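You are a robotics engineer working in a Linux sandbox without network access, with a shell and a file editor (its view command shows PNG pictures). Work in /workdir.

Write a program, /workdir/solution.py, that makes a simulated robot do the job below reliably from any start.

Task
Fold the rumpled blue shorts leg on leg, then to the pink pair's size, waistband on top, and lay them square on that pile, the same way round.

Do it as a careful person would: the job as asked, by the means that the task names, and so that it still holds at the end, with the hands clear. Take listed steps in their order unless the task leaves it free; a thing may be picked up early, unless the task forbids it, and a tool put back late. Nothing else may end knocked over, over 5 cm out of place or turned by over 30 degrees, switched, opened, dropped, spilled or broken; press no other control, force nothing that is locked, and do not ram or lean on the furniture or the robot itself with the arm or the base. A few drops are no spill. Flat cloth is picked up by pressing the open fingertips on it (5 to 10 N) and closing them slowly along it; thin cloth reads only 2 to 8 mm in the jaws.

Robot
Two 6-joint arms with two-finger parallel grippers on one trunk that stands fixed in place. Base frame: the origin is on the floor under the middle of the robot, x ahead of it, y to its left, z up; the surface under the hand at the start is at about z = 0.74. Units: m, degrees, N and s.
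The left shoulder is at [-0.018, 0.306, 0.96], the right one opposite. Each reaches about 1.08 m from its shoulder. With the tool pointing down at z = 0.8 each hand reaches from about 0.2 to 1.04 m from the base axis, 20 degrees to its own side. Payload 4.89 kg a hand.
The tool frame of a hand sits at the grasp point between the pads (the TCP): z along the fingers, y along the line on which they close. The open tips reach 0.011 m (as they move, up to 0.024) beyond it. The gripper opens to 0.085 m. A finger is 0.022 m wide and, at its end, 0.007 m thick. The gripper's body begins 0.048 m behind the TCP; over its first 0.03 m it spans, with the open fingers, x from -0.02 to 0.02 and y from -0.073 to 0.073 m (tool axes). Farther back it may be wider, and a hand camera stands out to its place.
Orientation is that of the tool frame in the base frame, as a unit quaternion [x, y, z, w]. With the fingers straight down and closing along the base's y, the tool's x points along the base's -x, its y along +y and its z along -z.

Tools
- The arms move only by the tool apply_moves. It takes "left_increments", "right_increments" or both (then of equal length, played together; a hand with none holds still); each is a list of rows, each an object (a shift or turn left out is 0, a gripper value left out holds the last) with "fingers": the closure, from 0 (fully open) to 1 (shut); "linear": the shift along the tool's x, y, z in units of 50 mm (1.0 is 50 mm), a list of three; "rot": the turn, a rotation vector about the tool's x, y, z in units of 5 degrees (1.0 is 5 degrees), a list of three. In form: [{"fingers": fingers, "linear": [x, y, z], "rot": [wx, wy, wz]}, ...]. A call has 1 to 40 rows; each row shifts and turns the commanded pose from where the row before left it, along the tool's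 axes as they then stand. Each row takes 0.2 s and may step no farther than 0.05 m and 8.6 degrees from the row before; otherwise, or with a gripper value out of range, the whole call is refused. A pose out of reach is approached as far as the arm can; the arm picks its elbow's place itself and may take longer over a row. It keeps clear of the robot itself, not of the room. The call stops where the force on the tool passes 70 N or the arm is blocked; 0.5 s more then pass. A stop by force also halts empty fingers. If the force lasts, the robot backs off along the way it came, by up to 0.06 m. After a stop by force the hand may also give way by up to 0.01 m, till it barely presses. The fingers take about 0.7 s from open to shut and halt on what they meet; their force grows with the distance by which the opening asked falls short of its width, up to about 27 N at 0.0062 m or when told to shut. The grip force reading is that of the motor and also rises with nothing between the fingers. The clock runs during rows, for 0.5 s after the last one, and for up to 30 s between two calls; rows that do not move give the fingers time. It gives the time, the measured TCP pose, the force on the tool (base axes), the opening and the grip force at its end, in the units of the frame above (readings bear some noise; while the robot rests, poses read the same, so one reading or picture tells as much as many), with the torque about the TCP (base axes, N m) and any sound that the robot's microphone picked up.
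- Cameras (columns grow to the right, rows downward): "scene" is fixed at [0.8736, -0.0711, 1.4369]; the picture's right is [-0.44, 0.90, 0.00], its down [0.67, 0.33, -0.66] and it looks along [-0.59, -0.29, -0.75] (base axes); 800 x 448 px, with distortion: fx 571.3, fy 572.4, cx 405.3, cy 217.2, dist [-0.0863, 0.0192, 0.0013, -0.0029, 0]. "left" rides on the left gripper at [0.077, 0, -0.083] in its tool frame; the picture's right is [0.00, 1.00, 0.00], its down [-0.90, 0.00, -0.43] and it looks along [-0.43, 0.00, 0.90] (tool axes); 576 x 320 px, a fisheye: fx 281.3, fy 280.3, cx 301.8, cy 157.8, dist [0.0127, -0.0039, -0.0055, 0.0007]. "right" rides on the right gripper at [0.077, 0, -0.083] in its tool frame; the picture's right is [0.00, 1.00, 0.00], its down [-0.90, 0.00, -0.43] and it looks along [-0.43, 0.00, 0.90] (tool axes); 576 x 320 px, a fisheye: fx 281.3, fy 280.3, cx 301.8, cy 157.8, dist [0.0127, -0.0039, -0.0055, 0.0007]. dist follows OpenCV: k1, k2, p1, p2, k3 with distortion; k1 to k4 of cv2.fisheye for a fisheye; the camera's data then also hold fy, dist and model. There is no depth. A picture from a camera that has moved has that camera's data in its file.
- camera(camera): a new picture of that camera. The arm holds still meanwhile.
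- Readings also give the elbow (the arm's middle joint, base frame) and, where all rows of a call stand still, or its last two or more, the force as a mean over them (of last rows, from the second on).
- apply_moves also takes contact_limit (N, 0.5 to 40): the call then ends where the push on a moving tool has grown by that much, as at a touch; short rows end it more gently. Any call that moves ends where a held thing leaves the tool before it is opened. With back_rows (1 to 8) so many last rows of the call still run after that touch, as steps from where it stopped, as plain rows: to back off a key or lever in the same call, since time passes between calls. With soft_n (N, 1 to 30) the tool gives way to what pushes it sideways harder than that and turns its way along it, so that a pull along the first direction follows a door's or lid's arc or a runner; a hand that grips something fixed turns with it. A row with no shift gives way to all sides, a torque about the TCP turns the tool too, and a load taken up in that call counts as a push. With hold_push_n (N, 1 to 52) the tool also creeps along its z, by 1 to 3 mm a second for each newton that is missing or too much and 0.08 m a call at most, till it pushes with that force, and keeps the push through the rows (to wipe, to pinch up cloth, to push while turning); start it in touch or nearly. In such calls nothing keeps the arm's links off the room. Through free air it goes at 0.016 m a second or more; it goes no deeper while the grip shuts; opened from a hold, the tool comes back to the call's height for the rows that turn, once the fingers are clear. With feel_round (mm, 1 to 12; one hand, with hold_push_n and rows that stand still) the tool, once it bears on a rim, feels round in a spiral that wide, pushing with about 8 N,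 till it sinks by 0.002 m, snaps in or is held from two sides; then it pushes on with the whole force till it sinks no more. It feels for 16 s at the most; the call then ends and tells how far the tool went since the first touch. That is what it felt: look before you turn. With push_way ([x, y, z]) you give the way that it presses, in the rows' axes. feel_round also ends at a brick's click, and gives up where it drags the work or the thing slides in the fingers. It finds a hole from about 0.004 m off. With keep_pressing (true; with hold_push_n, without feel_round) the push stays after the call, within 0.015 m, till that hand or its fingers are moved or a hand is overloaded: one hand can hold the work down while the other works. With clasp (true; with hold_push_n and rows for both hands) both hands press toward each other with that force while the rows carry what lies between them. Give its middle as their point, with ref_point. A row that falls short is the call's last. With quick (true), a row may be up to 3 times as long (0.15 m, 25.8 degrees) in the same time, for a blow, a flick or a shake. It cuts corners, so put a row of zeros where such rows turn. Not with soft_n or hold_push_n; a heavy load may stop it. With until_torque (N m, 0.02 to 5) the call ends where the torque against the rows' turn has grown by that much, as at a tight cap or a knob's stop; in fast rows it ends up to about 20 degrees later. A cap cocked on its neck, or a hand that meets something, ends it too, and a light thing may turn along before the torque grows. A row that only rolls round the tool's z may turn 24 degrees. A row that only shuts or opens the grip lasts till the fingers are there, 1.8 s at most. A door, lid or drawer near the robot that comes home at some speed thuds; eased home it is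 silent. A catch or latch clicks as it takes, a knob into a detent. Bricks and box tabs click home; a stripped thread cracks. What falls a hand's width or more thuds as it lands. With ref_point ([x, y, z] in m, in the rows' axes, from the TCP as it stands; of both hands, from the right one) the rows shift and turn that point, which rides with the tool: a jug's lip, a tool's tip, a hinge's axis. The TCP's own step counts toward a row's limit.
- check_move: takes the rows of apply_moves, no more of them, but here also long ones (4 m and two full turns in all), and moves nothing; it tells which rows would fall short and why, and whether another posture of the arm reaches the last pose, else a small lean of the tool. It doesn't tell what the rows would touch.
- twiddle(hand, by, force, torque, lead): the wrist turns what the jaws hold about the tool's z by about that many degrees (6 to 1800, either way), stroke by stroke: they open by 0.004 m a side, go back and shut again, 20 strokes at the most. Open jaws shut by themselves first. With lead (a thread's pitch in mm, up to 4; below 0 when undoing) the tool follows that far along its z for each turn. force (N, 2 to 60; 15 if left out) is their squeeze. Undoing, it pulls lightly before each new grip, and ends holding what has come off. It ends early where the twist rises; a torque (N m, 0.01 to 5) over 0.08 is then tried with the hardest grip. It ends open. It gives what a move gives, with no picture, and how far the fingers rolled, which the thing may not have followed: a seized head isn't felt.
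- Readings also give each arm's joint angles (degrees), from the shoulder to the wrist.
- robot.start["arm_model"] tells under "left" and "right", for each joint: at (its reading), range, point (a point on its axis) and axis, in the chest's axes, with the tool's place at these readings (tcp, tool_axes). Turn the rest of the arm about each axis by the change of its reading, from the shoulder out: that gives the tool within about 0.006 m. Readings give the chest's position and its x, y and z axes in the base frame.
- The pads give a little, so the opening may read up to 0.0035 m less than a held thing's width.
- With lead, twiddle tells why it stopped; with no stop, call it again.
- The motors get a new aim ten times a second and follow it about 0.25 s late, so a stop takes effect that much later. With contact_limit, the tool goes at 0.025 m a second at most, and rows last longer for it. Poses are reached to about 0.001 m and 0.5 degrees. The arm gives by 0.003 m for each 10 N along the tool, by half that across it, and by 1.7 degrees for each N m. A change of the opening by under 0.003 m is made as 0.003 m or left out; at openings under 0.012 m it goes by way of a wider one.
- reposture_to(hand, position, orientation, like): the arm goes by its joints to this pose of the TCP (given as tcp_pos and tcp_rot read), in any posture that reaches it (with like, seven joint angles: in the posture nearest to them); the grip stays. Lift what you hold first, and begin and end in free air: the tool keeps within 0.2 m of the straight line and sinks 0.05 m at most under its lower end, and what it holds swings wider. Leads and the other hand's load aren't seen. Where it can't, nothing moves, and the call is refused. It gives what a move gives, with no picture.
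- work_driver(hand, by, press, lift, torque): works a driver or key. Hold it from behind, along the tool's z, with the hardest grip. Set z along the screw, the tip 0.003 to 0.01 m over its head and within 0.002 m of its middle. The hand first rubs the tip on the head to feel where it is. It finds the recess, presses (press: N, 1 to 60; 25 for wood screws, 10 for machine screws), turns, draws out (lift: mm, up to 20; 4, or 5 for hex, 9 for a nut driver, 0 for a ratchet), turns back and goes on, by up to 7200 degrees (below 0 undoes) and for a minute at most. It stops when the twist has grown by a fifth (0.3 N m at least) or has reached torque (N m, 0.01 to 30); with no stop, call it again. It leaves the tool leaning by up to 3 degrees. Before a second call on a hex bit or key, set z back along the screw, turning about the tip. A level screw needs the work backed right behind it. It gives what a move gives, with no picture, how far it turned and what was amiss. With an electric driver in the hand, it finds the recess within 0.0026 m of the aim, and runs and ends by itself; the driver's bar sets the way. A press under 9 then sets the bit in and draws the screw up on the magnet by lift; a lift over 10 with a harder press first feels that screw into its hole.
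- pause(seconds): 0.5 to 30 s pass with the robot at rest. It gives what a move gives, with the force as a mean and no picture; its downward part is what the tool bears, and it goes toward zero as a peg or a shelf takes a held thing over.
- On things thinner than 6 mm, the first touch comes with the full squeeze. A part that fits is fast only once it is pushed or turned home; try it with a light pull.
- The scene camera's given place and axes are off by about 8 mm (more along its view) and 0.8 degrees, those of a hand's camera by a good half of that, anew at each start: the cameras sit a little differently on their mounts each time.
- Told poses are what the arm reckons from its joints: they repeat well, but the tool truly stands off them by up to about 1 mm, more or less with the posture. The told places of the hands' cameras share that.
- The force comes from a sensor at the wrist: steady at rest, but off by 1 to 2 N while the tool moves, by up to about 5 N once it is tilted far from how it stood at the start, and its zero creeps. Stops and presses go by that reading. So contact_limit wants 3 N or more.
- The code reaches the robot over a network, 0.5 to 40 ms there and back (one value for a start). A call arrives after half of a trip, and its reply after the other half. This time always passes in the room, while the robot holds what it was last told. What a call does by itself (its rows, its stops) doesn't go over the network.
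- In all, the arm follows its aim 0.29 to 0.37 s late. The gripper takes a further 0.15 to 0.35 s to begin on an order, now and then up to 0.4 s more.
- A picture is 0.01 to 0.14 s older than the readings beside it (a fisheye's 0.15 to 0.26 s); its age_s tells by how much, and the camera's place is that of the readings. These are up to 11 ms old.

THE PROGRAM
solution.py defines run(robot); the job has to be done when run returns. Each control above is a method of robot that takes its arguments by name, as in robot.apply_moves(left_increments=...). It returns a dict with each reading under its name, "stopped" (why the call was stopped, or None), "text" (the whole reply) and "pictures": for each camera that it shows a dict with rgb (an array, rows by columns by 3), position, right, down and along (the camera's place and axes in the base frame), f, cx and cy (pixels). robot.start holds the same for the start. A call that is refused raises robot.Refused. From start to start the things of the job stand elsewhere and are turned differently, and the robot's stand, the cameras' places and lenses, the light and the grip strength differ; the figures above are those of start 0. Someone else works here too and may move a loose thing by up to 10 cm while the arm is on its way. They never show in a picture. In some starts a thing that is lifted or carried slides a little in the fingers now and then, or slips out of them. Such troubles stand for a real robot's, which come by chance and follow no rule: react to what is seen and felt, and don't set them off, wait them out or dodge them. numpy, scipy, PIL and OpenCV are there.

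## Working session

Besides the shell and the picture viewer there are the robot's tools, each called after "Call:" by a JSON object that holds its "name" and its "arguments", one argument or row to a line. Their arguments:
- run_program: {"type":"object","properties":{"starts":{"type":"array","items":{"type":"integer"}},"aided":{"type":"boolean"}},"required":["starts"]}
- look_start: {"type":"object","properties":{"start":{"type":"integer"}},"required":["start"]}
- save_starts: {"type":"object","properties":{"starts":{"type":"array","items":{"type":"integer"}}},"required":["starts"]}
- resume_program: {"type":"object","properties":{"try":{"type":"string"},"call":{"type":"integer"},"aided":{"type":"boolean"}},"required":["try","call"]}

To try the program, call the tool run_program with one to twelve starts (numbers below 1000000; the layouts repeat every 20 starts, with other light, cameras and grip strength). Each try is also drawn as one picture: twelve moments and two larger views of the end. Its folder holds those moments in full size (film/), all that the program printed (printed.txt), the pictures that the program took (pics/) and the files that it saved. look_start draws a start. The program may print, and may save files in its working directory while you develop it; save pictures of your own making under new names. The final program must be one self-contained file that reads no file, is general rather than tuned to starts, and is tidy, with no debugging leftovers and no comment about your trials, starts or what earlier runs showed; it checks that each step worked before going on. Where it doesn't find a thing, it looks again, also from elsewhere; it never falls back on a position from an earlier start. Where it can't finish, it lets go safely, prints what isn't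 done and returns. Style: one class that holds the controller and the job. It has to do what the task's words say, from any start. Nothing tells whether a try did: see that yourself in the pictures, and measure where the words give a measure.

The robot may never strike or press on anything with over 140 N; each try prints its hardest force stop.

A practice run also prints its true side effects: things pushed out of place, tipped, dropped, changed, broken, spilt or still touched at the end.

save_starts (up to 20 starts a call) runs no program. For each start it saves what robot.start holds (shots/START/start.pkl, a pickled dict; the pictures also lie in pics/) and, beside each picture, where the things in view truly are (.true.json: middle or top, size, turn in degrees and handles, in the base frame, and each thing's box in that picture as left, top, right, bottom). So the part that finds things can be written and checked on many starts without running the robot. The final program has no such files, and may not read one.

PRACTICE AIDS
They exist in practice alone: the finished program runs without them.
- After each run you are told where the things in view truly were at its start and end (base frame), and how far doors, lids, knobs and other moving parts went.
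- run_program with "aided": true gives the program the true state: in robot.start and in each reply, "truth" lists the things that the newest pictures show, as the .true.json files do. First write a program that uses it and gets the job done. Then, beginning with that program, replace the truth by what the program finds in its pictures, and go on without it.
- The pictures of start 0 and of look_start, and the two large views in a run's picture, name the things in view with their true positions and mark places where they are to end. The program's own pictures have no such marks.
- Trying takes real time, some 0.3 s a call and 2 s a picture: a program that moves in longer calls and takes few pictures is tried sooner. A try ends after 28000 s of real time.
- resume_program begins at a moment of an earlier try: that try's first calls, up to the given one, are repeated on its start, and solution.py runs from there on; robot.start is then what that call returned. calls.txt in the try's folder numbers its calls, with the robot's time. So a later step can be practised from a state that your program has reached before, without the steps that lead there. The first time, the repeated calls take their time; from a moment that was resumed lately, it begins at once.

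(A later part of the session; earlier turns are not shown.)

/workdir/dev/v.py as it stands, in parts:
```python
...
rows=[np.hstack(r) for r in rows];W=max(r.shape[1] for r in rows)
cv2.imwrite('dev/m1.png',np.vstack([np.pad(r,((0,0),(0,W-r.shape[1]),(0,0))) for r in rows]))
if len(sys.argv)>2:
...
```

Call:
{"name": "run_program", "arguments": {
  "starts": [0,1,2,3,5,6,7,8,13,14,16,18],
  "aided": true
}}

```text
start 0: the program ran to its end; ended at 198 s after 90 calls; force stops 0; side effects: none; picture: runs/025_start0/film.png
truly, at the start (base frame, m): blue shorts middle [0.58, -0.301, 0.762], its own corners (two of the hem, then the upper outer ends) [[0.577, -0.32, 0.741], [0.613, -0.212, 0.741], [0.501, -0.314, 0.778], [0.668, -0.246, 0.741]], the middle of its top edge [0.614, -0.246, 0.741], 28% lying open; white miniature middle [0.569, 0.107, 0.768], turned -84.0 degrees; teal miniature middle [0.505, 0.107, 0.768], turned -86.0 degrees; orange miniature middle [0.633, 0.107, 0.768], turned -95.0 degrees; folded pink shorts middle [0.522, -0.766, 0.764], turned -89.0 degrees; red miniature middle [0.569, 0.171, 0.768], turned -89.0 degrees; purple miniature middle [0.505, 0.171, 0.768], turned -91.0 degrees; folded grey shorts middle [0.504, -0.781, 0.748], turned -91.0 degrees; blue miniature middle [0.633, 0.171, 0.768], turned -87.0 degrees; ribboned lid middle [0.402, 0.17, 0.769], turned 0.0 degrees; pink miniature middle [0.569, 0.235, 0.768], turned -94.0 degrees; yellow miniature middle [0.505, 0.235, 0.768], turned -96.0 degrees; green miniature middle [0.633, 0.235, 0.768], turned -92.0 degrees
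truly, at the end (base frame, m): blue shorts middle [0.511, -0.754, 0.783], its own corners (two of the hem, then the upper outer ends) [[0.558, -0.903, 0.802], [0.561, -0.927, 0.776], [0.649, -0.812, 0.806], [0.673, -0.791, 0.773]], the middle of its top edge [0.673, -0.654, 0.79], 30% lying open; folded pink shorts middle [0.52, -0.757, 0.764], turned -90.0 degrees; folded grey shorts middle [0.504, -0.757, 0.748], turned -92.0 degrees; yellow miniature middle [0.505, 0.235, 0.768], turned -96.0 degrees; ribboned lid middle [0.402, 0.17, 0.769], turned 0.0 degrees; pink miniature middle [0.569, 0.235, 0.768], turned -94.0 degrees; purple miniature middle [0.505, 0.171, 0.768], turned -91.0 degrees; red miniature middle [0.569, 0.171, 0.768], turned -89.0 degrees; green miniature middle [0.633, 0.235, 0.768], turned -92.0 degrees; teal miniature middle [0.505, 0.107, 0.768], turned -86.0 degrees

start 1: the program ran to its end; ended at 346 s after 169 calls; force stops 0; side effects: none; picture: runs/025_start1/film.png
truly, at the start (base frame, m): blue shorts middle [0.495, -0.09, 0.762], its own corners (two of the hem, then the upper outer ends) [[0.492, -0.109, 0.741], [0.53, -0.002, 0.741], [0.416, -0.102, 0.778], [0.584, -0.036, 0.741]], the middle of its top edge [0.53, -0.036, 0.741], 28% lying open; folded pink shorts middle [0.422, -0.566, 0.764], turned -89.0 degrees; folded grey shorts middle [0.404, -0.58, 0.748], turned -91.0 degrees; orange miniature middle [0.533, 0.307, 0.768], turned -95.0 degrees; white miniature middle [0.469, 0.307, 0.768], turned -84.0 degrees; teal miniature middle [0.405, 0.307, 0.768], turned -86.0 degrees; blue miniature middle [0.533, 0.371, 0.768], turned -87.0 degrees; red miniature middle [0.469, 0.371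, 0.768], turned -89.0 degrees
truly, at the end (base frame, m): blue shorts middle [0.52, 0.004, 0.75], its own corners (two of the hem, then the upper outer ends) [[0.518, -0.028, 0.741], [0.324, -0.268, 0.764], [0.3, 0.14, 0.755], [0.59, 0.153, 0.743]], the middle of its top edge [0.473, 0.199, 0.754], 59% lying open; teal miniature middle [0.405, 0.307, 0.768], turned -86.0 degrees; white miniature middle [0.469, 0.307, 0.768], turned -84.0 degrees; ribboned lid middle [0.302, 0.37, 0.769], turned 0.0 degrees; purple miniature middle [0.405, 0.371, 0.768], turned -91.0 degrees; orange miniature middle [0.533, 0.307, 0.768], turned -95.0 degrees; red miniature middle [0.469, 0.371, 0.768], turned -89.0 degrees; folded pink shorts middle [0.422, -0.566, 0.764], turned -89.0 degrees; yellow miniature middle [0.405, 0.435, 0.768], turned -96.0 degrees; blue miniature middle [0.533, 0.371, 0.768], turned -87.0 degrees; folded grey shorts middle [0.404, -0.58, 0.748], turned -91.0 degrees; pink miniature middle [0.469, 0.435, 0.768], turned -94.0 degrees; green miniature middle [0.533, 0.435, 0.768], turned -92.0 degrees

start 2: the program ran to its end; ended at 276 s after 140 calls; force stops 0; side effects: none; picture: runs/025_start2/film.png
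truly, at the start (base frame, m): blue shorts middle [0.498, -0.071, 0.762], its own corners (two of the hem, then the upper outer ends) [[0.49, -0.089, 0.741], [0.55, 0.008, 0.741], [0.418, -0.067, 0.778], [0.595, -0.037, 0.741]], the middle of its top edge [0.542, -0.026, 0.741], 28% lying open; white miniature middle [0.519, 0.307, 0.768], turned -84.0 degrees; orange miniature middle [0.583, 0.307, 0.768], turned -95.0 degrees; teal miniature middle [0.455, 0.307, 0.768], turned -86.0 degrees; folded pink shorts middle [0.472, -0.566, 0.764], turned -89.0 degrees; red miniature middle [0.519, 0.371, 0.768], turned -89.0 degrees; blue miniature middle [0.583, 0.371, 0.768], turned -87.0 degrees; purple miniature middle [0.455, 0.371, 0.768], turned -91.0 degrees; folded grey shorts middle [0.454, -0.58, 0.748], turned -91.0 degrees; ribboned lid middle [0.352, 0.37, 0.769], turned 0.0 degrees; pink miniature middle [0.519, 0.435, 0.768], turned -94.0 degrees; green miniature middle [0.583, 0.435, 0.768], turned -92.0 degrees; yellow miniature middle [0.455, 0.435, 0.768], turned -96.0 degrees
truly, at the end (base frame, m): blue shorts middle [0.458, -0.553, 0.783], its own corners (two of the hem, then the upper outer ends) [[0.526, -0.702, 0.805], [0.538, -0.697, 0.773], [0.585, -0.625, 0.802], [0.61, -0.6, 0.783]], the middle of its top edge [0.613, -0.452, 0.799], 30% lying open; folded pink shorts middle [0.471, -0.559, 0.764], turned -90.0 degrees; folded grey shorts middle [0.454, -0.564, 0.748], turned -92.0 degrees; purple miniature middle [0.455, 0.371, 0.768], turned -91.0 degrees; yellow miniature middle [0.455, 0.435, 0.768], turned -96.0 degrees; ribboned lid middle [0.352, 0.37, 0.769], turned 0.0 degrees; red miniature middle [0.519, 0.371, 0.768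], turned -89.0 degrees; pink miniature middle [0.519, 0.435, 0.768], turned -94.0 degrees; teal miniature middle [0.455, 0.307, 0.768], turned -86.0 degrees; white miniature middle [0.519, 0.307, 0.768], turned -84.0 degrees; blue miniature middle [0.583, 0.371, 0.768], turned -87.0 degrees; green miniature middle [0.583, 0.435, 0.768], turned -92.0 degrees; orange miniature middle [0.583, 0.307, 0.768], turned -95.0 degrees

start 3: the program ran to its end; ended at 314 s after 142 calls; force stops 0; side effects: none; picture: runs/025_start3/film.png
truly, at the start (base frame, m): blue shorts middle [0.509, -0.177, 0.762], its own corners (two of the hem, then the upper outer ends) [[0.503, -0.196, 0.741], [0.553, -0.093, 0.741], [0.429, -0.18, 0.778], [0.603, -0.134, 0.741]], the middle of its top edge [0.549, -0.127, 0.741], 28% lying open; white miniature middle [0.569, 0.207, 0.768], turned -84.0 degrees; teal miniature middle [0.505, 0.207, 0.768], turned -86.0 degrees; folded pink shorts middle [0.522, -0.666, 0.764], turned -89.0 degrees; orange miniature middle [0.633, 0.207, 0.768], turned -95.0 degrees; folded grey shorts middle [0.504, -0.68, 0.748], turned -91.0 degrees; red miniature middle [0.569, 0.271, 0.768], turned -89.0 degrees; purple miniature middle [0.505, 0.271, 0.768], turned -91.0 degrees; blue miniature middle [0.633, 0.271, 0.768], turned -87.0 degrees; ribboned lid middle [0.402, 0.27, 0.769], turned 0.0 degrees; pink miniature middle [0.569, 0.335, 0.768], turned -94.0 degrees; yellow miniature middle [0.505, 0.335, 0.768], turned -96.0 degrees; green miniature middle [0.633, 0.335, 0.768], turned -92.0 degrees
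truly, at the end (base frame, m): blue shorts middle [0.513, -0.649, 0.782], its own corners (two of the hem, then the upper outer ends) [[0.581, -0.792, 0.79], [0.558, -0.821, 0.778], [0.669, -0.698, 0.792], [0.674, -0.693, 0.765]], the middle of its top edge [0.671, -0.532, 0.783], 31% lying open; folded pink shorts middle [0.52, -0.657, 0.764], turned -90.0 degrees; ribboned lid middle [0.402, 0.27, 0.769], turned 0.0 degrees; folded grey shorts middle [0.503, -0.661, 0.748], turned -91.0 degrees; purple miniature middle [0.505, 0.271, 0.768], turned -91.0 degrees; yellow miniature middle [0.505, 0.335, 0.768], turned -96.0 degrees; teal miniature middle [0.505, 0.207, 0.768], turned -86.0 degrees; red miniature middle [0.569, 0.271, 0.768], turned -89.0 degrees; pink miniature middle [0.569, 0.335, 0.768], turned -94.0 degrees; white miniature middle [0.569, 0.207, 0.768], turned -84.0 degrees; blue miniature middle [0.633, 0.271, 0.768], turned -87.0 degrees; green miniature middle [0.633, 0.335, 0.768], turned -92.0 degrees

start 5: the program ran to its end; ended at 361 s after 165 calls; force stops 0; side effects: none; picture: runs/025_start5/film.png
truly, at the start (base frame, m): blue shorts middle [0.63, -0.298, 0.762], its own corners (two of the hem, then the upper outer ends) [[0.623, -0.317, 0.741], [0.678, -0.217, 0.741], [0.55, -0.298, 0.778], [0.726, -0.259, 0.741]], the middle of its top edge [0.672, -0.25, 0.741], 28% lying open; folded pink shorts middle [0.572, -0.716, 0.764], turned -89.0 degrees; folded grey shorts middle [0.554, -0.731, 0.748], turned -91.0 degrees; teal miniature middle [0.555, 0.157, 0.768], turned -86.0 degrees; ribboned lid middle [0.452, 0.22, 0.769], turned 0.0 degrees; white miniature middle [0.619, 0.157, 0.768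], turned -84.0 degrees; purple miniature middle [0.555, 0.221, 0.768], turned -91.0 degrees; red miniature middle [0.619, 0.221, 0.768], turned -89.0 degrees; orange miniature middle [0.683, 0.157, 0.768], turned -95.0 degrees; yellow miniature middle [0.555, 0.285, 0.768], turned -96.0 degrees; blue miniature middle [0.683, 0.221, 0.768], turned -87.0 degrees
truly, at the end (base frame, m): blue shorts middle [0.534, -0.227, 0.755], its own corners (two of the hem, then the upper outer ends) [[0.422, -0.507, 0.765], [0.423, 0.08, 0.759], [0.562, -0.26, 0.757], [0.615, -0.398, 0.75]], the middle of its top edge [0.576, -0.334, 0.746], 34% lying open; ribboned lid middle [0.452, 0.22, 0.769], turned 0.0 degrees; teal miniature middle [0.555, 0.157, 0.768], turned -86.0 degrees; purple miniature middle [0.555, 0.221, 0.768], turned -91.0 degrees; white miniature middle [0.619, 0.157, 0.768], turned -84.0 degrees; red miniature middle [0.619, 0.221, 0.768], turned -89.0 degrees; yellow miniature middle [0.555, 0.285, 0.768], turned -96.0 degrees; folded pink shorts middle [0.572, -0.716, 0.764], turned -89.0 degrees; folded grey shorts middle [0.554, -0.731, 0.748], turned -91.0 degrees; orange miniature middle [0.683, 0.157, 0.768], turned -95.0 degrees; pink miniature middle [0.619, 0.285, 0.768], turned -94.0 degrees; blue miniature middle [0.683, 0.221, 0.768], turned -87.0 degrees; green miniature middle [0.683, 0.285, 0.768], turned -92.0 degrees

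start 6: the program ran to its end; ended at 190 s after 93 calls; force stops 0; side effects: none; picture: runs/025_start6/film.png
truly, at the start (base frame, m): blue shorts middle [0.515, 0.039, 0.762], its own corners (two of the hem, then the upper outer ends) [[0.511, 0.02, 0.741], [0.554, 0.125, 0.741], [0.436, 0.031, 0.778], [0.606, 0.088, 0.741]], the middle of its top edge [0.552, 0.091, 0.741], 28% lying open; orange miniature middle [0.533, 0.507, 0.768], turned -95.0 degrees; white miniature middle [0.469, 0.507, 0.768], turned -84.0 degrees; blue miniature middle [0.533, 0.571, 0.768], turned -87.0 degrees; teal miniature middle [0.405, 0.507, 0.768], turned -86.0 degrees; red miniature middle [0.469, 0.571, 0.768], turned -89.0 degrees; folded pink shorts middle [0.422, -0.366, 0.764], turned -89.0 degrees; purple miniature middle [0.405, 0.571, 0.768], turned -91.0 degrees; green miniature middle [0.533, 0.635, 0.768], turned -92.0 degrees; folded grey shorts middle [0.404, -0.381, 0.748], turned -91.0 degrees; pink miniature middle [0.469, 0.635, 0.768], turned -94.0 degrees
truly, at the end (base frame, m): blue shorts middle [0.412, -0.344, 0.783], its own corners (two of the hem, then the upper outer ends) [[0.498, -0.471, 0.798], [0.46, -0.514, 0.783], [0.557, -0.395, 0.804], [0.567, -0.374, 0.775]], the middle of its top edge [0.561, -0.224, 0.783], 30% lying open; folded pink shorts middle [0.422, -0.359, 0.764], turned -90.0 degrees; folded grey shorts middle [0.405, -0.364, 0.748], turned -92.0 degrees; red miniature middle [0.469, 0.571, 0.768], turned -89.0 degrees; pink miniature middle [0.469, 0.635, 0.768], turned -94.0 degrees; purple miniature middle [0.405, 0.571, 0.768], turned -91.0 degrees; yellow miniature middle [0.405, 0.635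, 0.768], turned -96.0 degrees; blue miniature middle [0.533, 0.571, 0.768], turned -87.0 degrees; green miniature middle [0.533, 0.635, 0.768], turned -92.0 degrees; white miniature middle [0.469, 0.507, 0.768], turned -84.0 degrees; teal miniature middle [0.405, 0.507, 0.768], turned -86.0 degrees; ribboned lid middle [0.302, 0.57, 0.769], turned 0.0 degrees; orange miniature middle [0.533, 0.507, 0.768], turned -95.0 degrees

start 7: the program ran to its end; ended at 321 s after 154 calls; force stops 0; side effects: none; picture: runs/025_start7/film.png
truly, at the start (base frame, m): blue shorts middle [0.664, 0.021, 0.762], its own corners (two of the hem, then the upper outer ends) [[0.653, 0.005, 0.741], [0.731, 0.088, 0.741], [0.587, 0.042, 0.778], [0.767, 0.034, 0.741]], the middle of its top edge [0.717, 0.056, 0.741], 28% lying open; folded pink shorts middle [0.622, -0.466, 0.764], turned -89.0 degrees; folded grey shorts middle [0.604, -0.481, 0.748], turned -91.0 degrees; teal miniature middle [0.605, 0.407, 0.768], turned -86.0 degrees; white miniature middle [0.669, 0.407, 0.768], turned -84.0 degrees; ribboned lid middle [0.502, 0.47, 0.769], turned 0.0 degrees; orange miniature middle [0.733, 0.407, 0.768], turned -95.0 degrees; purple miniature middle [0.605, 0.471, 0.768], turned -91.0 degrees
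truly, at the end (base frame, m): blue shorts middle [0.614, -0.433, 0.783], its own corners (two of the hem, then the upper outer ends) [[0.617, -0.601, 0.783], [0.686, -0.533, 0.78], [0.765, -0.451, 0.75], [0.776, -0.508, 0.773]], the middle of its top edge [0.779, -0.345, 0.788], 32% lying open; folded pink shorts middle [0.621, -0.457, 0.764], turned -90.0 degrees; ribboned lid middle [0.502, 0.47, 0.769], turned 0.0 degrees; folded grey shorts middle [0.604, -0.461, 0.748], turned -92.0 degrees; purple miniature middle [0.605, 0.471, 0.768], turned -91.0 degrees; yellow miniature middle [0.605, 0.535, 0.768], turned -96.0 degrees; teal miniature middle [0.605, 0.407, 0.768], turned -86.0 degrees

start 8: the program ran to its end; ended at 311 s after 142 calls; force stops 0; side effects: none; picture: runs/025_start8/film.png
truly, at the start (base frame, m): blue shorts middle [0.671, -0.003, 0.762], its own corners (two of the hem, then the upper outer ends) [[0.668, -0.022, 0.741], [0.706, 0.085, 0.741], [0.592, -0.015, 0.778], [0.76, 0.051, 0.741]], the middle of its top edge [0.705, 0.051, 0.741], 28% lying open; white miniature middle [0.669, 0.407, 0.768], turned -84.0 degrees; orange miniature middle [0.733, 0.407, 0.768], turned -95.0 degrees; teal miniature middle [0.605, 0.407, 0.768], turned -86.0 degrees; folded pink shorts middle [0.622, -0.466, 0.764], turned -89.0 degrees; red miniature middle [0.669, 0.471, 0.768], turned -89.0 degrees; blue miniature middle [0.733, 0.471, 0.768], turned -87.0 degrees; folded grey shorts middle [0.604, -0.481, 0.748], turned -91.0 degrees; purple miniature middle [0.605, 0.471, 0.768], turned -91.0 degrees; ribboned lid middle [0.502, 0.47, 0.769], turned 0.0 degrees; pink miniature middle [0.669, 0.535, 0.768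], turned -94.0 degrees; green miniature middle [0.733, 0.535, 0.768], turned -92.0 degrees; yellow miniature middle [0.605, 0.535, 0.768], turned -96.0 degrees
truly, at the end (base frame, m): blue shorts middle [0.618, -0.448, 0.782], its own corners (two of the hem, then the upper outer ends) [[0.645, -0.578, 0.774], [0.685, -0.6, 0.784], [0.776, -0.502, 0.753], [0.761, -0.506, 0.792]], the middle of its top edge [0.775, -0.331, 0.799], 30% lying open; folded pink shorts middle [0.622, -0.457, 0.764], turned -90.0 degrees; ribboned lid middle [0.502, 0.47, 0.769], turned 0.0 degrees; folded grey shorts middle [0.605, -0.46, 0.748], turned -92.0 degrees; purple miniature middle [0.605, 0.471, 0.768], turned -91.0 degrees; yellow miniature middle [0.605, 0.535, 0.768], turned -96.0 degrees; teal miniature middle [0.605, 0.407, 0.768], turned -86.0 degrees

start 13: the program ran to its end; ended at 345 s after 162 calls; force stops 0; side effects: none; picture: runs/025_start13/film.png
truly, at the start (base frame, m): blue shorts middle [0.526, 0.079, 0.762], its own corners (two of the hem, then the upper outer ends) [[0.52, 0.06, 0.741], [0.573, 0.16, 0.741], [0.446, 0.079, 0.778], [0.622, 0.118, 0.741]], the middle of its top edge [0.568, 0.127, 0.741], 28% lying open; orange miniature middle [0.583, 0.457, 0.768], turned -95.0 degrees; white miniature middle [0.519, 0.457, 0.768], turned -84.0 degrees; blue miniature middle [0.583, 0.521, 0.768], turned -87.0 degrees; teal miniature middle [0.455, 0.457, 0.768], turned -86.0 degrees; folded pink shorts middle [0.472, -0.416, 0.764], turned -89.0 degrees; red miniature middle [0.519, 0.521, 0.768], turned -89.0 degrees; folded grey shorts middle [0.454, -0.431, 0.748], turned -91.0 degrees; purple miniature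 middle [0.455, 0.521, 0.768], turned -91.0 degrees; green miniature middle [0.583, 0.585, 0.768], turned -92.0 degrees
truly, at the end (base frame, m): blue shorts middle [0.434, 0.011, 0.748], its own corners (two of the hem, then the upper outer ends) [[0.306, 0.37, 0.741], [0.7, 0.035, 0.749], [0.426, -0.26, 0.75], [0.415, -0.057, 0.757]], the middle of its top edge [0.305, -0.161, 0.756], 67% lying open; ribboned lid middle [0.352, 0.52, 0.769], turned 0.0 degrees; teal miniature middle [0.455, 0.457, 0.768], turned -86.0 degrees; folded pink shorts middle [0.472, -0.416, 0.764], turned -89.0 degrees; folded grey shorts middle [0.454, -0.431, 0.748], turned -91.0 degrees; purple miniature middle [0.455, 0.521, 0.768], turned -91.0 degrees; white miniature middle [0.519, 0.457, 0.768], turned -84.0 degrees; red miniature middle [0.519, 0.521, 0.768], turned -89.0 degrees; yellow miniature middle [0.455, 0.585, 0.768], turned -96.0 degrees; orange miniature middle [0.583, 0.457, 0.768], turned -95.0 degrees; pink miniature middle [0.519, 0.585, 0.768], turned -94.0 degrees; blue miniature middle [0.583, 0.521, 0.768], turned -87.0 degrees; green miniature middle [0.583, 0.585, 0.768], turned -92.0 degrees

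start 14: the program ran to its end; ended at 326 s after 151 calls; force stops 0; side effects: none; picture: runs/025_start14/film.png
truly, at the start (base frame, m): blue shorts middle [0.497, -0.175, 0.762], its own corners (two of the hem, then the upper outer ends) [[0.489, -0.192, 0.741], [0.556, -0.1, 0.741], [0.418, -0.164, 0.778], [0.598, -0.148, 0.741]], the middle of its top edge [0.546, -0.133, 0.741], 28% lying open; folded pink shorts middle [0.422, -0.616, 0.764], turned -89.0 degrees; folded grey shorts middle [0.404, -0.631, 0.748], turned -91.0 degrees; orange miniature middle [0.533, 0.257, 0.768], turned -95.0 degrees; white miniature middle [0.469, 0.257, 0.768], turned -84.0 degrees; blue miniature middle [0.533, 0.321, 0.768], turned -87.0 degrees; teal miniature middle [0.405, 0.257, 0.768], turned -86.0 degrees; red miniature middle [0.469, 0.321, 0.768], turned -89.0 degrees; purple miniature middle [0.405, 0.321, 0.768], turned -91.0 degrees; green miniature middle [0.533, 0.385, 0.768], turned -92.0 degrees; pink miniature middle [0.469, 0.385, 0.768], turned -94.0 degrees
truly, at the end (base frame, m): blue shorts middle [0.672, -0.13, 0.749], its own corners (two of the hem, then the upper outer ends) [[0.594, 0.055, 0.741], [0.62, 0.072, 0.747], [0.626, -0.319, 0.78], [0.641, -0.371, 0.75]], the middle of its top edge [0.743, -0.371, 0.747], 46% lying open; orange miniature middle [0.533, 0.257, 0.768], turned -95.0 degrees; white miniature middle [0.469, 0.257, 0.768], turned -84.0 degrees; blue miniature middle [0.533, 0.321, 0.768], turned -87.0 degrees; red miniature middle [0.469, 0.321, 0.768], turned -89.0 degrees; teal miniature middle [0.405, 0.257, 0.768], turned -86.0 degrees; green miniature middle [0.533, 0.385, 0.768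], turned -92.0 degrees; purple miniature middle [0.405, 0.321, 0.768], turned -91.0 degrees; pink miniature middle [0.469, 0.385, 0.768], turned -94.0 degrees; yellow miniature middle [0.405, 0.385, 0.768], turned -96.0 degrees; ribboned lid middle [0.302, 0.32, 0.769], turned 0.0 degrees

start 16: the program ran to its end; ended at 316 s after 164 calls; force stops 2, the hardest at 70 N; side effects: none; picture: runs/025_start16/film.png
truly, at the start (base frame, m): blue shorts middle [0.469, -0.177, 0.762], its own corners (two of the hem, then the upper outer ends) [[0.468, -0.197, 0.741], [0.495, -0.086, 0.741], [0.392, -0.197, 0.778], [0.552, -0.115, 0.741]], the middle of its top edge [0.498, -0.12, 0.741], 28% lying open; folded pink shorts middle [0.422, -0.666, 0.764], turned -89.0 degrees; folded grey shorts middle [0.404, -0.68, 0.748], turned -91.0 degrees; white miniature middle [0.469, 0.207, 0.768], turned -84.0 degrees; orange miniature middle [0.533, 0.207, 0.768], turned -95.0 degrees; teal miniature middle [0.405, 0.207, 0.768], turned -86.0 degrees
truly, at the end (base frame, m): blue shorts middle [0.522, -0.167, 0.748], its own corners (two of the hem, then the upper outer ends) [[0.775, -0.392, 0.753], [0.682, 0.073, 0.742], [0.29, -0.01, 0.744], [0.322, -0.303, 0.749]], the middle of its top edge [0.289, -0.208, 0.741], 74% lying open; teal miniature middle [0.405, 0.207, 0.768], turned -86.0 degrees; white miniature middle [0.469, 0.207, 0.768], turned -84.0 degrees; ribboned lid middle [0.302, 0.27, 0.769], turned 0.0 degrees; purple miniature middle [0.405, 0.271, 0.768], turned -91.0 degrees; orange miniature middle [0.533, 0.207, 0.768], turned -95.0 degrees; red miniature middle [0.469, 0.271, 0.768], turned -89.0 degrees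; folded pink shorts middle [0.422, -0.666, 0.764], turned -89.0 degrees; blue miniature middle [0.533, 0.271, 0.768], turned -87.0 degrees; yellow miniature middle [0.405, 0.335, 0.768], turned -96.0 degrees; folded grey shorts middle [0.404, -0.68, 0.748], turned -91.0 degrees; pink miniature middle [0.469, 0.335, 0.768], turned -94.0 degrees; green miniature middle [0.533, 0.335, 0.768], turned -92.0 degrees

start 18: the program ran to its end; ended at 192 s after 90 calls; force stops 0; side effects: none; picture: runs/025_start18/film.png
truly, at the start (base frame, m): blue shorts middle [0.738, 0.023, 0.762], its own corners (two of the hem, then the upper outer ends) [[0.735, 0.004, 0.741], [0.773, 0.111, 0.741], [0.659, 0.011, 0.778], [0.827, 0.077, 0.741]], the middle of its top edge [0.773, 0.077, 0.741], 28% lying open; folded pink shorts middle [0.722, -0.466, 0.764], turned -89.0 degrees; folded grey shorts middle [0.704, -0.481, 0.748], turned -91.0 degrees; ribboned lid middle [0.602, 0.47, 0.769], turned 0.0 degrees; teal miniature middle [0.705, 0.407, 0.768], turned -86.0 degrees
truly, at the end (base frame, m): blue shorts middle [0.712, -0.447, 0.783], its own corners (two of the hem, then the upper outer ends) [[0.779, -0.598, 0.803], [0.77, -0.578, 0.773], [0.82, -0.486, 0.823], [0.863, -0.478, 0.783]], the middle of its top edge [0.865, -0.348, 0.79], 29% lying open; folded pink shorts middle [0.72, -0.46, 0.764], turned -90.0 degrees; folded grey shorts middle [0.703, -0.462, 0.748], turned -92.0 degrees; ribboned lid middle [0.602, 0.47, 0.769], turned 0.0 degrees
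```

```bash
cd /workdir
cat > dev/rows.py <<'E'
import cv2,glob,sys,numpy as np,os
n=sys.argv[1];sz=int(os.environ.get('SZ',190));pat=os.environ.get('PAT','v*');cols=int(os.environ.get('COLS',0))
ds=[f'runs/{n}_start{s}' for s in sys.argv[2:]] or sorted(glob.glob(f'runs/{n}_*'),key=lambda d:int(d.split('start')[1]))
rows=[]
for d in ds:
    r=[cv2.resize(cv2.imread(f),(sz,sz),interpolation=cv2.INTER_AREA if sz<300 else cv2.INTER_CUBIC) for f in sorted(sum([glob.glob(d+f'/{p}.png') for p in pat.split(',')],[]))]
    for i in (r if cols else r[:1]): cv2.putText(i,d.split('start')[1],(3,16),0,.55,(0,0,255),2)
    if r: rows.append(r)
if cols: a=sum(rows,[]);rows=[a[i:i+cols] for i in range(0,len(a),cols)]
rows=[np.hstack(r) for r in rows];W=max(r.shape[1] for r in rows)
cv2.imwrite(os.environ.get('OUT','dev/m1.png'),np.vstack([np.pad(r,((0,0),(0,W-r.shape[1]),(0,0))) for r in rows]))
E
for s in 0 3 6 18 1 7 13 16 2 5 8 14; do d=runs/025_start$s; echo "== $s"; grep -E '# (pile|END|SETB|Trace)|!!' $d/log.txt | cut -c1-230; done; python3 dev/rows.py 025 0 3 6 18 1 7;  OUT=dev/m2.png python3 dev/rows.py 025 13 16 2 5 8 14
```

```text
== 0
  # pile [0.    0.008] [0.268 0.304] -0.0 room [-0.218  0.462 -0.169  0.872]
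  # END [ 0.007 -0.014] [0.283 0.308] -2.9 t 197.6
== 3
  # pile [-0.003  0.009] [0.266 0.302] -0.0 room [-0.232  0.462 -0.167  0.876]
  # END [ 0.009 -0.009] [0.28 0.3 ] -0.0 t 313.9
== 6
  # pile [-0.002  0.007] [0.268 0.302] -0.0 room [-0.218  0.46  -0.169  0.876]
  # END [ 0.006 -0.004] [0.276 0.306] -0.0 t 190.1
== 18
  # pile [-0.002  0.007] [0.268 0.302] -0.0 room [-0.216  0.462 -0.169  0.872]
  # END [-0.     0.001] [0.279 0.31 ] -4.1 t 192.2
== 1
  # pile [-0.     0.007] [0.268 0.302] -0.0 room [-0.218  0.462 -0.169  0.872]
== 7
  # pile [-0.002  0.007] [0.268 0.302] -0.0 room [-0.216  0.46  -0.169  0.874]
  # END [0.013 0.01 ] [0.305 0.307] -88.0 t 320.9
== 13
  # pile [-0.001  0.006] [0.266 0.3  ] -0.0 room [-0.228  0.462 -0.169  0.872]
  # SETBACK a hand has no cloth in it
  # SETBACK a hand has no cloth in it
== 16
  # pile [-0.001  0.007] [0.266 0.302] -0.0 room [-0.228  0.462 -0.169  0.872]
[106 t=194 r=1098] left=15 right=15 | l [0.517, -0.059, 0.768] F[-0.8, -0.9, 2.9] w2.9 g27 | r [0.322, -0.423, 0.767] F[0.7, 0.8, 2.2] w4.8 g18 !!stopped in row 6 (right hand): the force on the tool passed its limit at 70 N (the r
  # SETBACK stopped in row 6 (right hand): the force on the tool passed its limit at 70 N (the readings are from after the stop); the commanded pose is now the measured one
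[117 t=212 r=1158] left=15 right=15 | l [0.376, 0.128, 0.768] F[0.1, 0.2, 1.5] w22.7 g1 | r [0.315, -0.424, 0.767] F[0.2, 1.3, 0.7] w12.5 g2 !!stopped in row 4 (right hand): the force on the tool passed its limit at 70 N (the read
  # SETBACK stopped in row 4 (right hand): the force on the tool passed its limit at 70 N (the readings are from after the stop); the commanded pose is now the measured one
== 2
  # pile [-0.     0.005] [0.268 0.306] -0.0 room [-0.228  0.462 -0.173  0.872]
  # SETBACK a hand has no cloth in it
  # END [ 0.003 -0.004] [0.278 0.295] -2.4 t 275.7
== 5
  # pile [-0.003  0.006] [0.27  0.304] -0.0 room [-0.222  0.458 -0.171  0.872]
== 8
  # pile [-0.002  0.007] [0.268 0.302] -0.0 room [-0.23   0.462 -0.169  0.874]
  # END [ 0.009 -0.002] [0.281 0.289] -2.9 t 311.2
== 14
  # pile [-0.     0.009] [0.268 0.302] -0.0 room [-0.218  0.462 -0.167  0.874]
  # SETBACK a hand has no cloth in it
  # SETBACK a hand has no cloth in it
  # SETBACK a hand has no cloth in it
```

View /workdir/dev/m1.png

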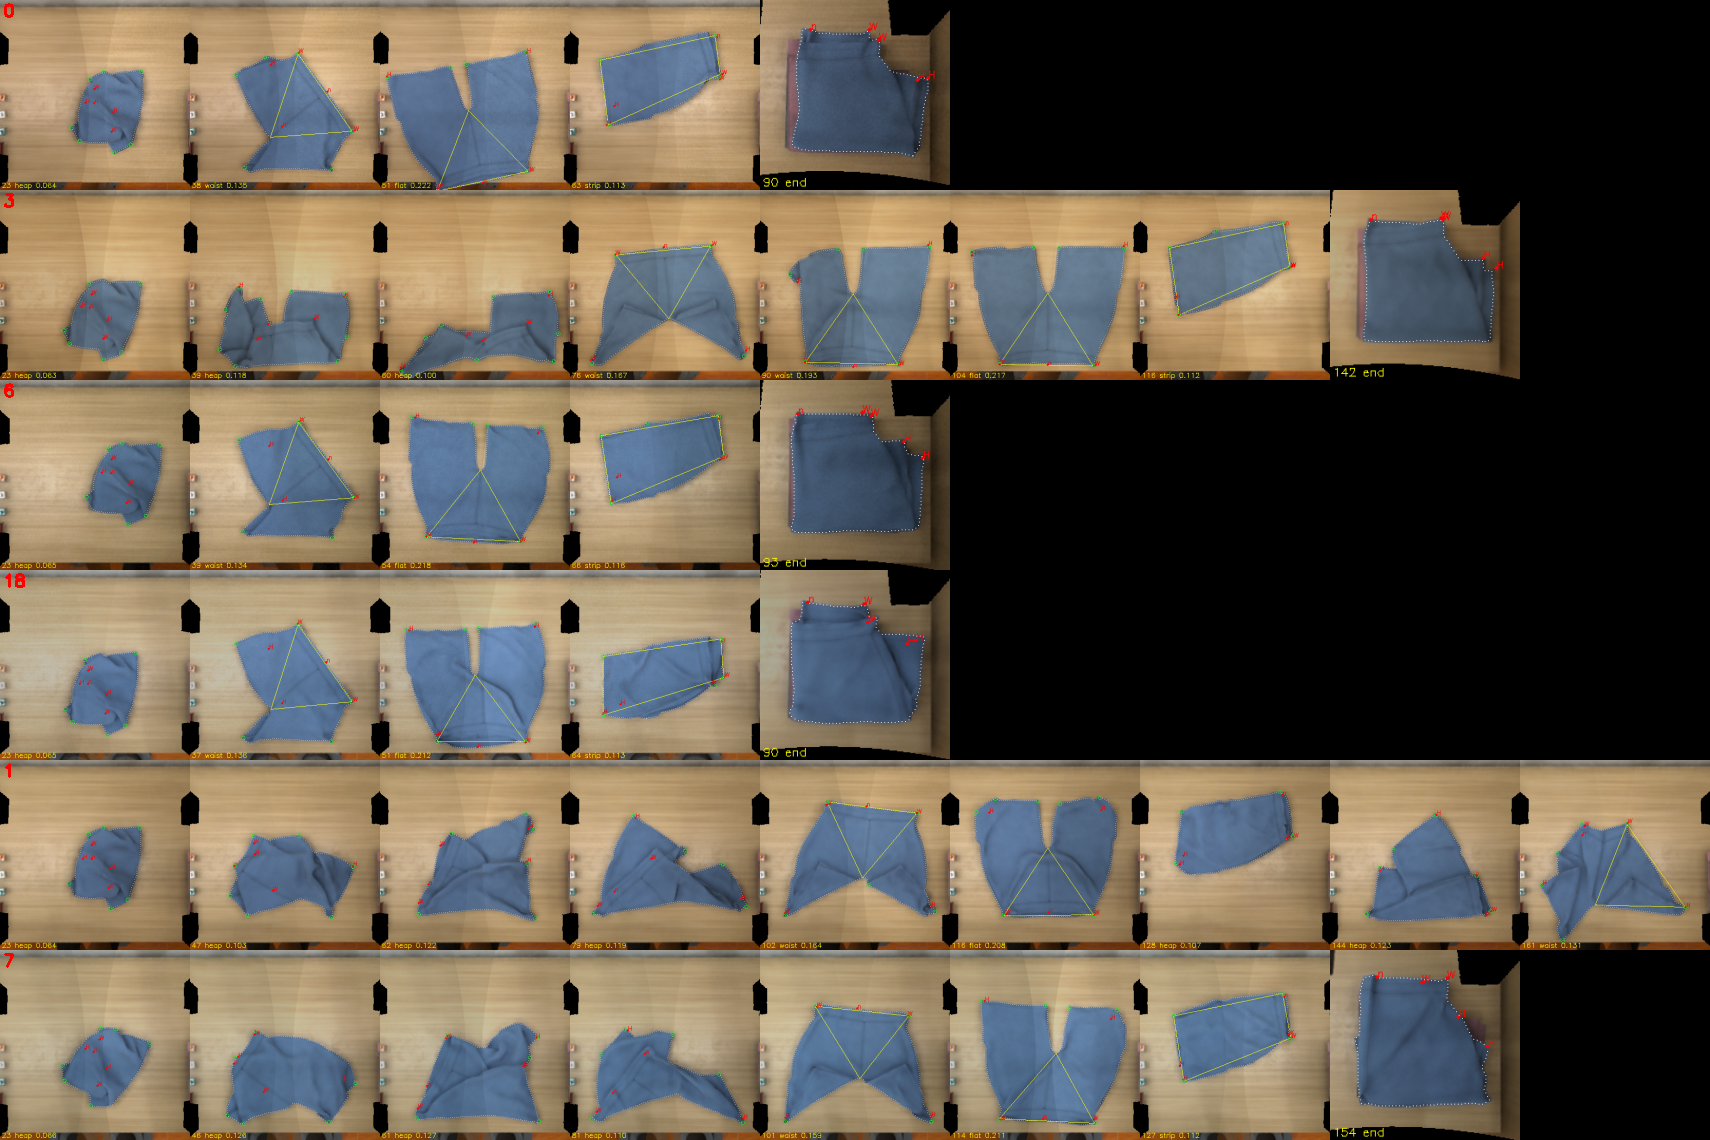

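View /workdir/dev/m2.png

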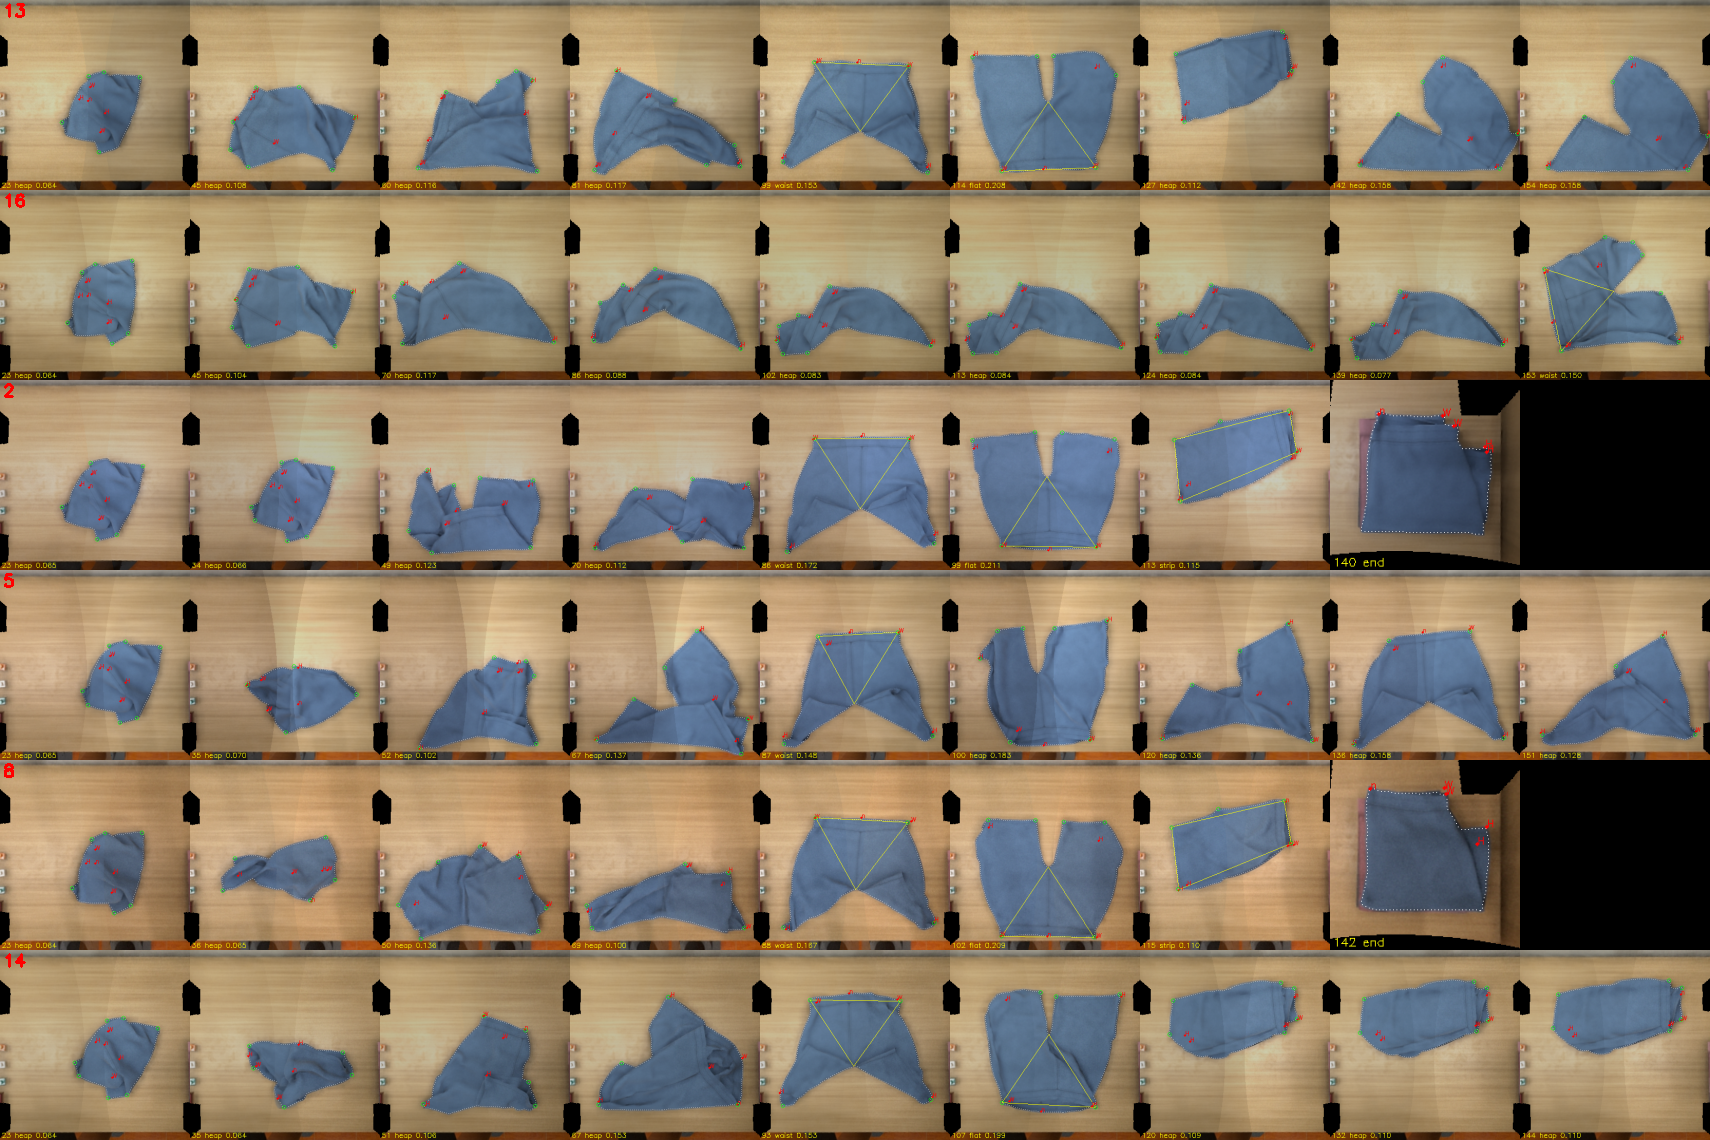

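```bash
cd /workdir && SZ=370 PAT='v*strip,v*end' COLS=4 python3 dev/rows.py 025 0 2 3 6 8 18; grep -E '^\[(10[1-7]|11[4-7]) ' runs/025_start16/log.txt | cut -c1-170; grep -E '^\[(12[0-7]) ' runs/025_start14/log.txt | cut -c1-170;  grep -E '^\[(14[3-9]) ' runs/025_start13/log.txt | cut -c1-170
```

```text
[103 t=187 r=1055] left=6 right=6 quick=True | l [0.516, -0.058, 0.865] F[0.6, 0.4, -0.3] w40.3 g0 | r [0.322, -0.422, 0.868] F[0.8, 0.3, 0.1] w40.8 g0
[104 t=189 r=1061] left=5 right=5 | l [0.517, -0.058, 0.766] F[-0.4, -0.5, 2.6] w40.3 g0 | r [0.322, -0.423, 0.767] F[0.6, 0.4, 0.7] w40.8 g0
[105 t=190 r=1069] left=4 right=4 hold_push_n=7 | l [0.517, -0.059, 0.765] F[-0.1, -0.2, 6.4] w40.8 g1 | r [0.322, -0.424, 0.765] F[0.6, 0.7, 5.8] w40.8 g0
[106 t=194 r=1098] left=15 right=15 | l [0.517, -0.059, 0.768] F[-0.8, -0.9, 2.9] w2.9 g27 | r [0.322, -0.423, 0.767] F[0.7, 0.8, 2.2] w4.8 g18 !!stopped in row 6 (right 
[107 t=195 r=1107] left=2 right=2 | l [0.517, -0.059, 0.817] F[0.4, -0.5, -0.9] w2.4 g27 | r [0.322, -0.423, 0.816] F[0.7, 1.3, 0.1] w4.8 g17
[114 t=205 r=1127] left=12 right=12 quick=True | l [0.374, 0.128, 0.865] F[0.2, 0.0, -0.4] w40.3 g0 | r [0.314, -0.424, 0.867] F[0.7, 0.1, 0.2] w40.0 g0
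[115 t=207 r=1133] left=5 right=5 | l [0.376, 0.128, 0.766] F[0.0, -0.6, 2.9] w40.3 g1 | r [0.315, -0.424, 0.767] F[0.7, 0.3, 0.7] w40.0 g0
[116 t=208 r=1141] left=4 right=4 hold_push_n=7 | l [0.376, 0.128, 0.766] F[0.0, 0.6, 7.9] w40.8 g1 | r [0.314, -0.425, 0.765] F[0.0, 0.2, 8.6] w40.0 g0
[117 t=212 r=1158] left=15 right=15 | l [0.376, 0.128, 0.768] F[0.1, 0.2, 1.5] w22.7 g1 | r [0.315, -0.424, 0.767] F[0.2, 1.3, 0.7] w12.5 g2 !!stopped in row 4 (right han
[121 t=255 r=1261] left=12 right=12 quick=True | l [0.593, 0.138, 0.865] F[-0.1, 0.2, -0.4] w40.3 g0 | r [0.752, -0.312, 0.866] F[-0.2, -0.6, -0.5] w39.5 g0
[122 t=257 r=1266] left=5 right=5 | l [0.592, 0.137, 0.765] F[-0.4, -0.2, 1.4] w40.3 g0 | r [0.751, -0.313, 0.766] F[-0.3, 0.1, 1.7] w40.0 g1
[123 t=259 r=1274] left=4 right=4 hold_push_n=7 | l [0.593, 0.137, 0.764] F[-0.4, 0.5, 6.3] w40.9 g2 | r [0.751, -0.313, 0.766] F[-0.8, -0.2, 5.9] w40.0 g1
[124 t=268 r=1329] left=15 right=15 | l [0.592, 0.137, 0.783] F[-0.2, -0.1, 0.1] w0.0 g19 | r [0.75, -0.313, 0.783] F[-0.6, 0.0, -0.8] w5.9 g3
[125 t=270 r=1337] right=2 | r [0.75, -0.313, 0.783] F[-0.6, 0.2, -0.8] w3.9 g23
[126 t=271 r=1342] left=2 right=2 | l [0.592, 0.137, 0.833] F[-0.6, 0.2, -0.2] w0.0 g19 | r [0.75, -0.313, 0.833] F[-0.6, 0.3, -1.4] w3.9 g23
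[127 t=272 r=1350] left=1 right=1 | l [0.592, 0.137, 0.833] F[-0.5, 0.2, -0.3] w44.8 g0 | r [0.75, -0.312, 0.833] F[-0.5, -0.2, -0.9] w45.1 g0
[143 t=298 r=1518] left=12 right=12 quick=True | l [0.328, 0.331, 0.867] F[0.6, 0.6, 0.9] w40.0 g0 | r [0.43, -0.243, 0.897] F[0.5, 0.2, -0.1] w40.0 g0
[144 t=300 r=1522] left=5 right=5 | l [0.329, 0.332, 0.766] F[1.3, 0.0, 1.3] w40.0 g0 | r [0.429, -0.242, 0.797] F[0.6, 0.1, 0.4] w40.0 g0
[145 t=302 r=1529] left=4 right=4 hold_push_n=7 | l [0.329, 0.332, 0.765] F[1.2, 0.8, 7.0] w40.3 g0 | r [0.43, -0.242, 0.793] F[-0.3, 0.3, 5.2] w40.3 g0
[146 t=311 r=1567] left=15 right=15 | l [0.328, 0.332, 0.786] F[0.6, -0.1, -0.1] w3.8 g8 | r [0.429, -0.243, 0.813] F[0.2, 0.1, -0.3] w0.0 g33
[147 t=313 r=1572] left=2 | l [0.328, 0.332, 0.786] F[0.5, -0.1, -0.3] w3.2 g45
[148 t=314 r=1576] left=2 right=2 | l [0.328, 0.332, 0.835] F[0.1, -0.8, -0.9] w3.2 g45 | r [0.429, -0.243, 0.863] F[0.2, 0.3, -0.3] w0.0 g33
[149 t=315 r=1581] left=1 right=1 | l [0.328, 0.332, 0.836] F[0.5, -0.4, -0.6] w45.4 g0 | r [0.429, -0.243, 0.863] F[0.4, 0.2, -0.4] w45.1 g0
```

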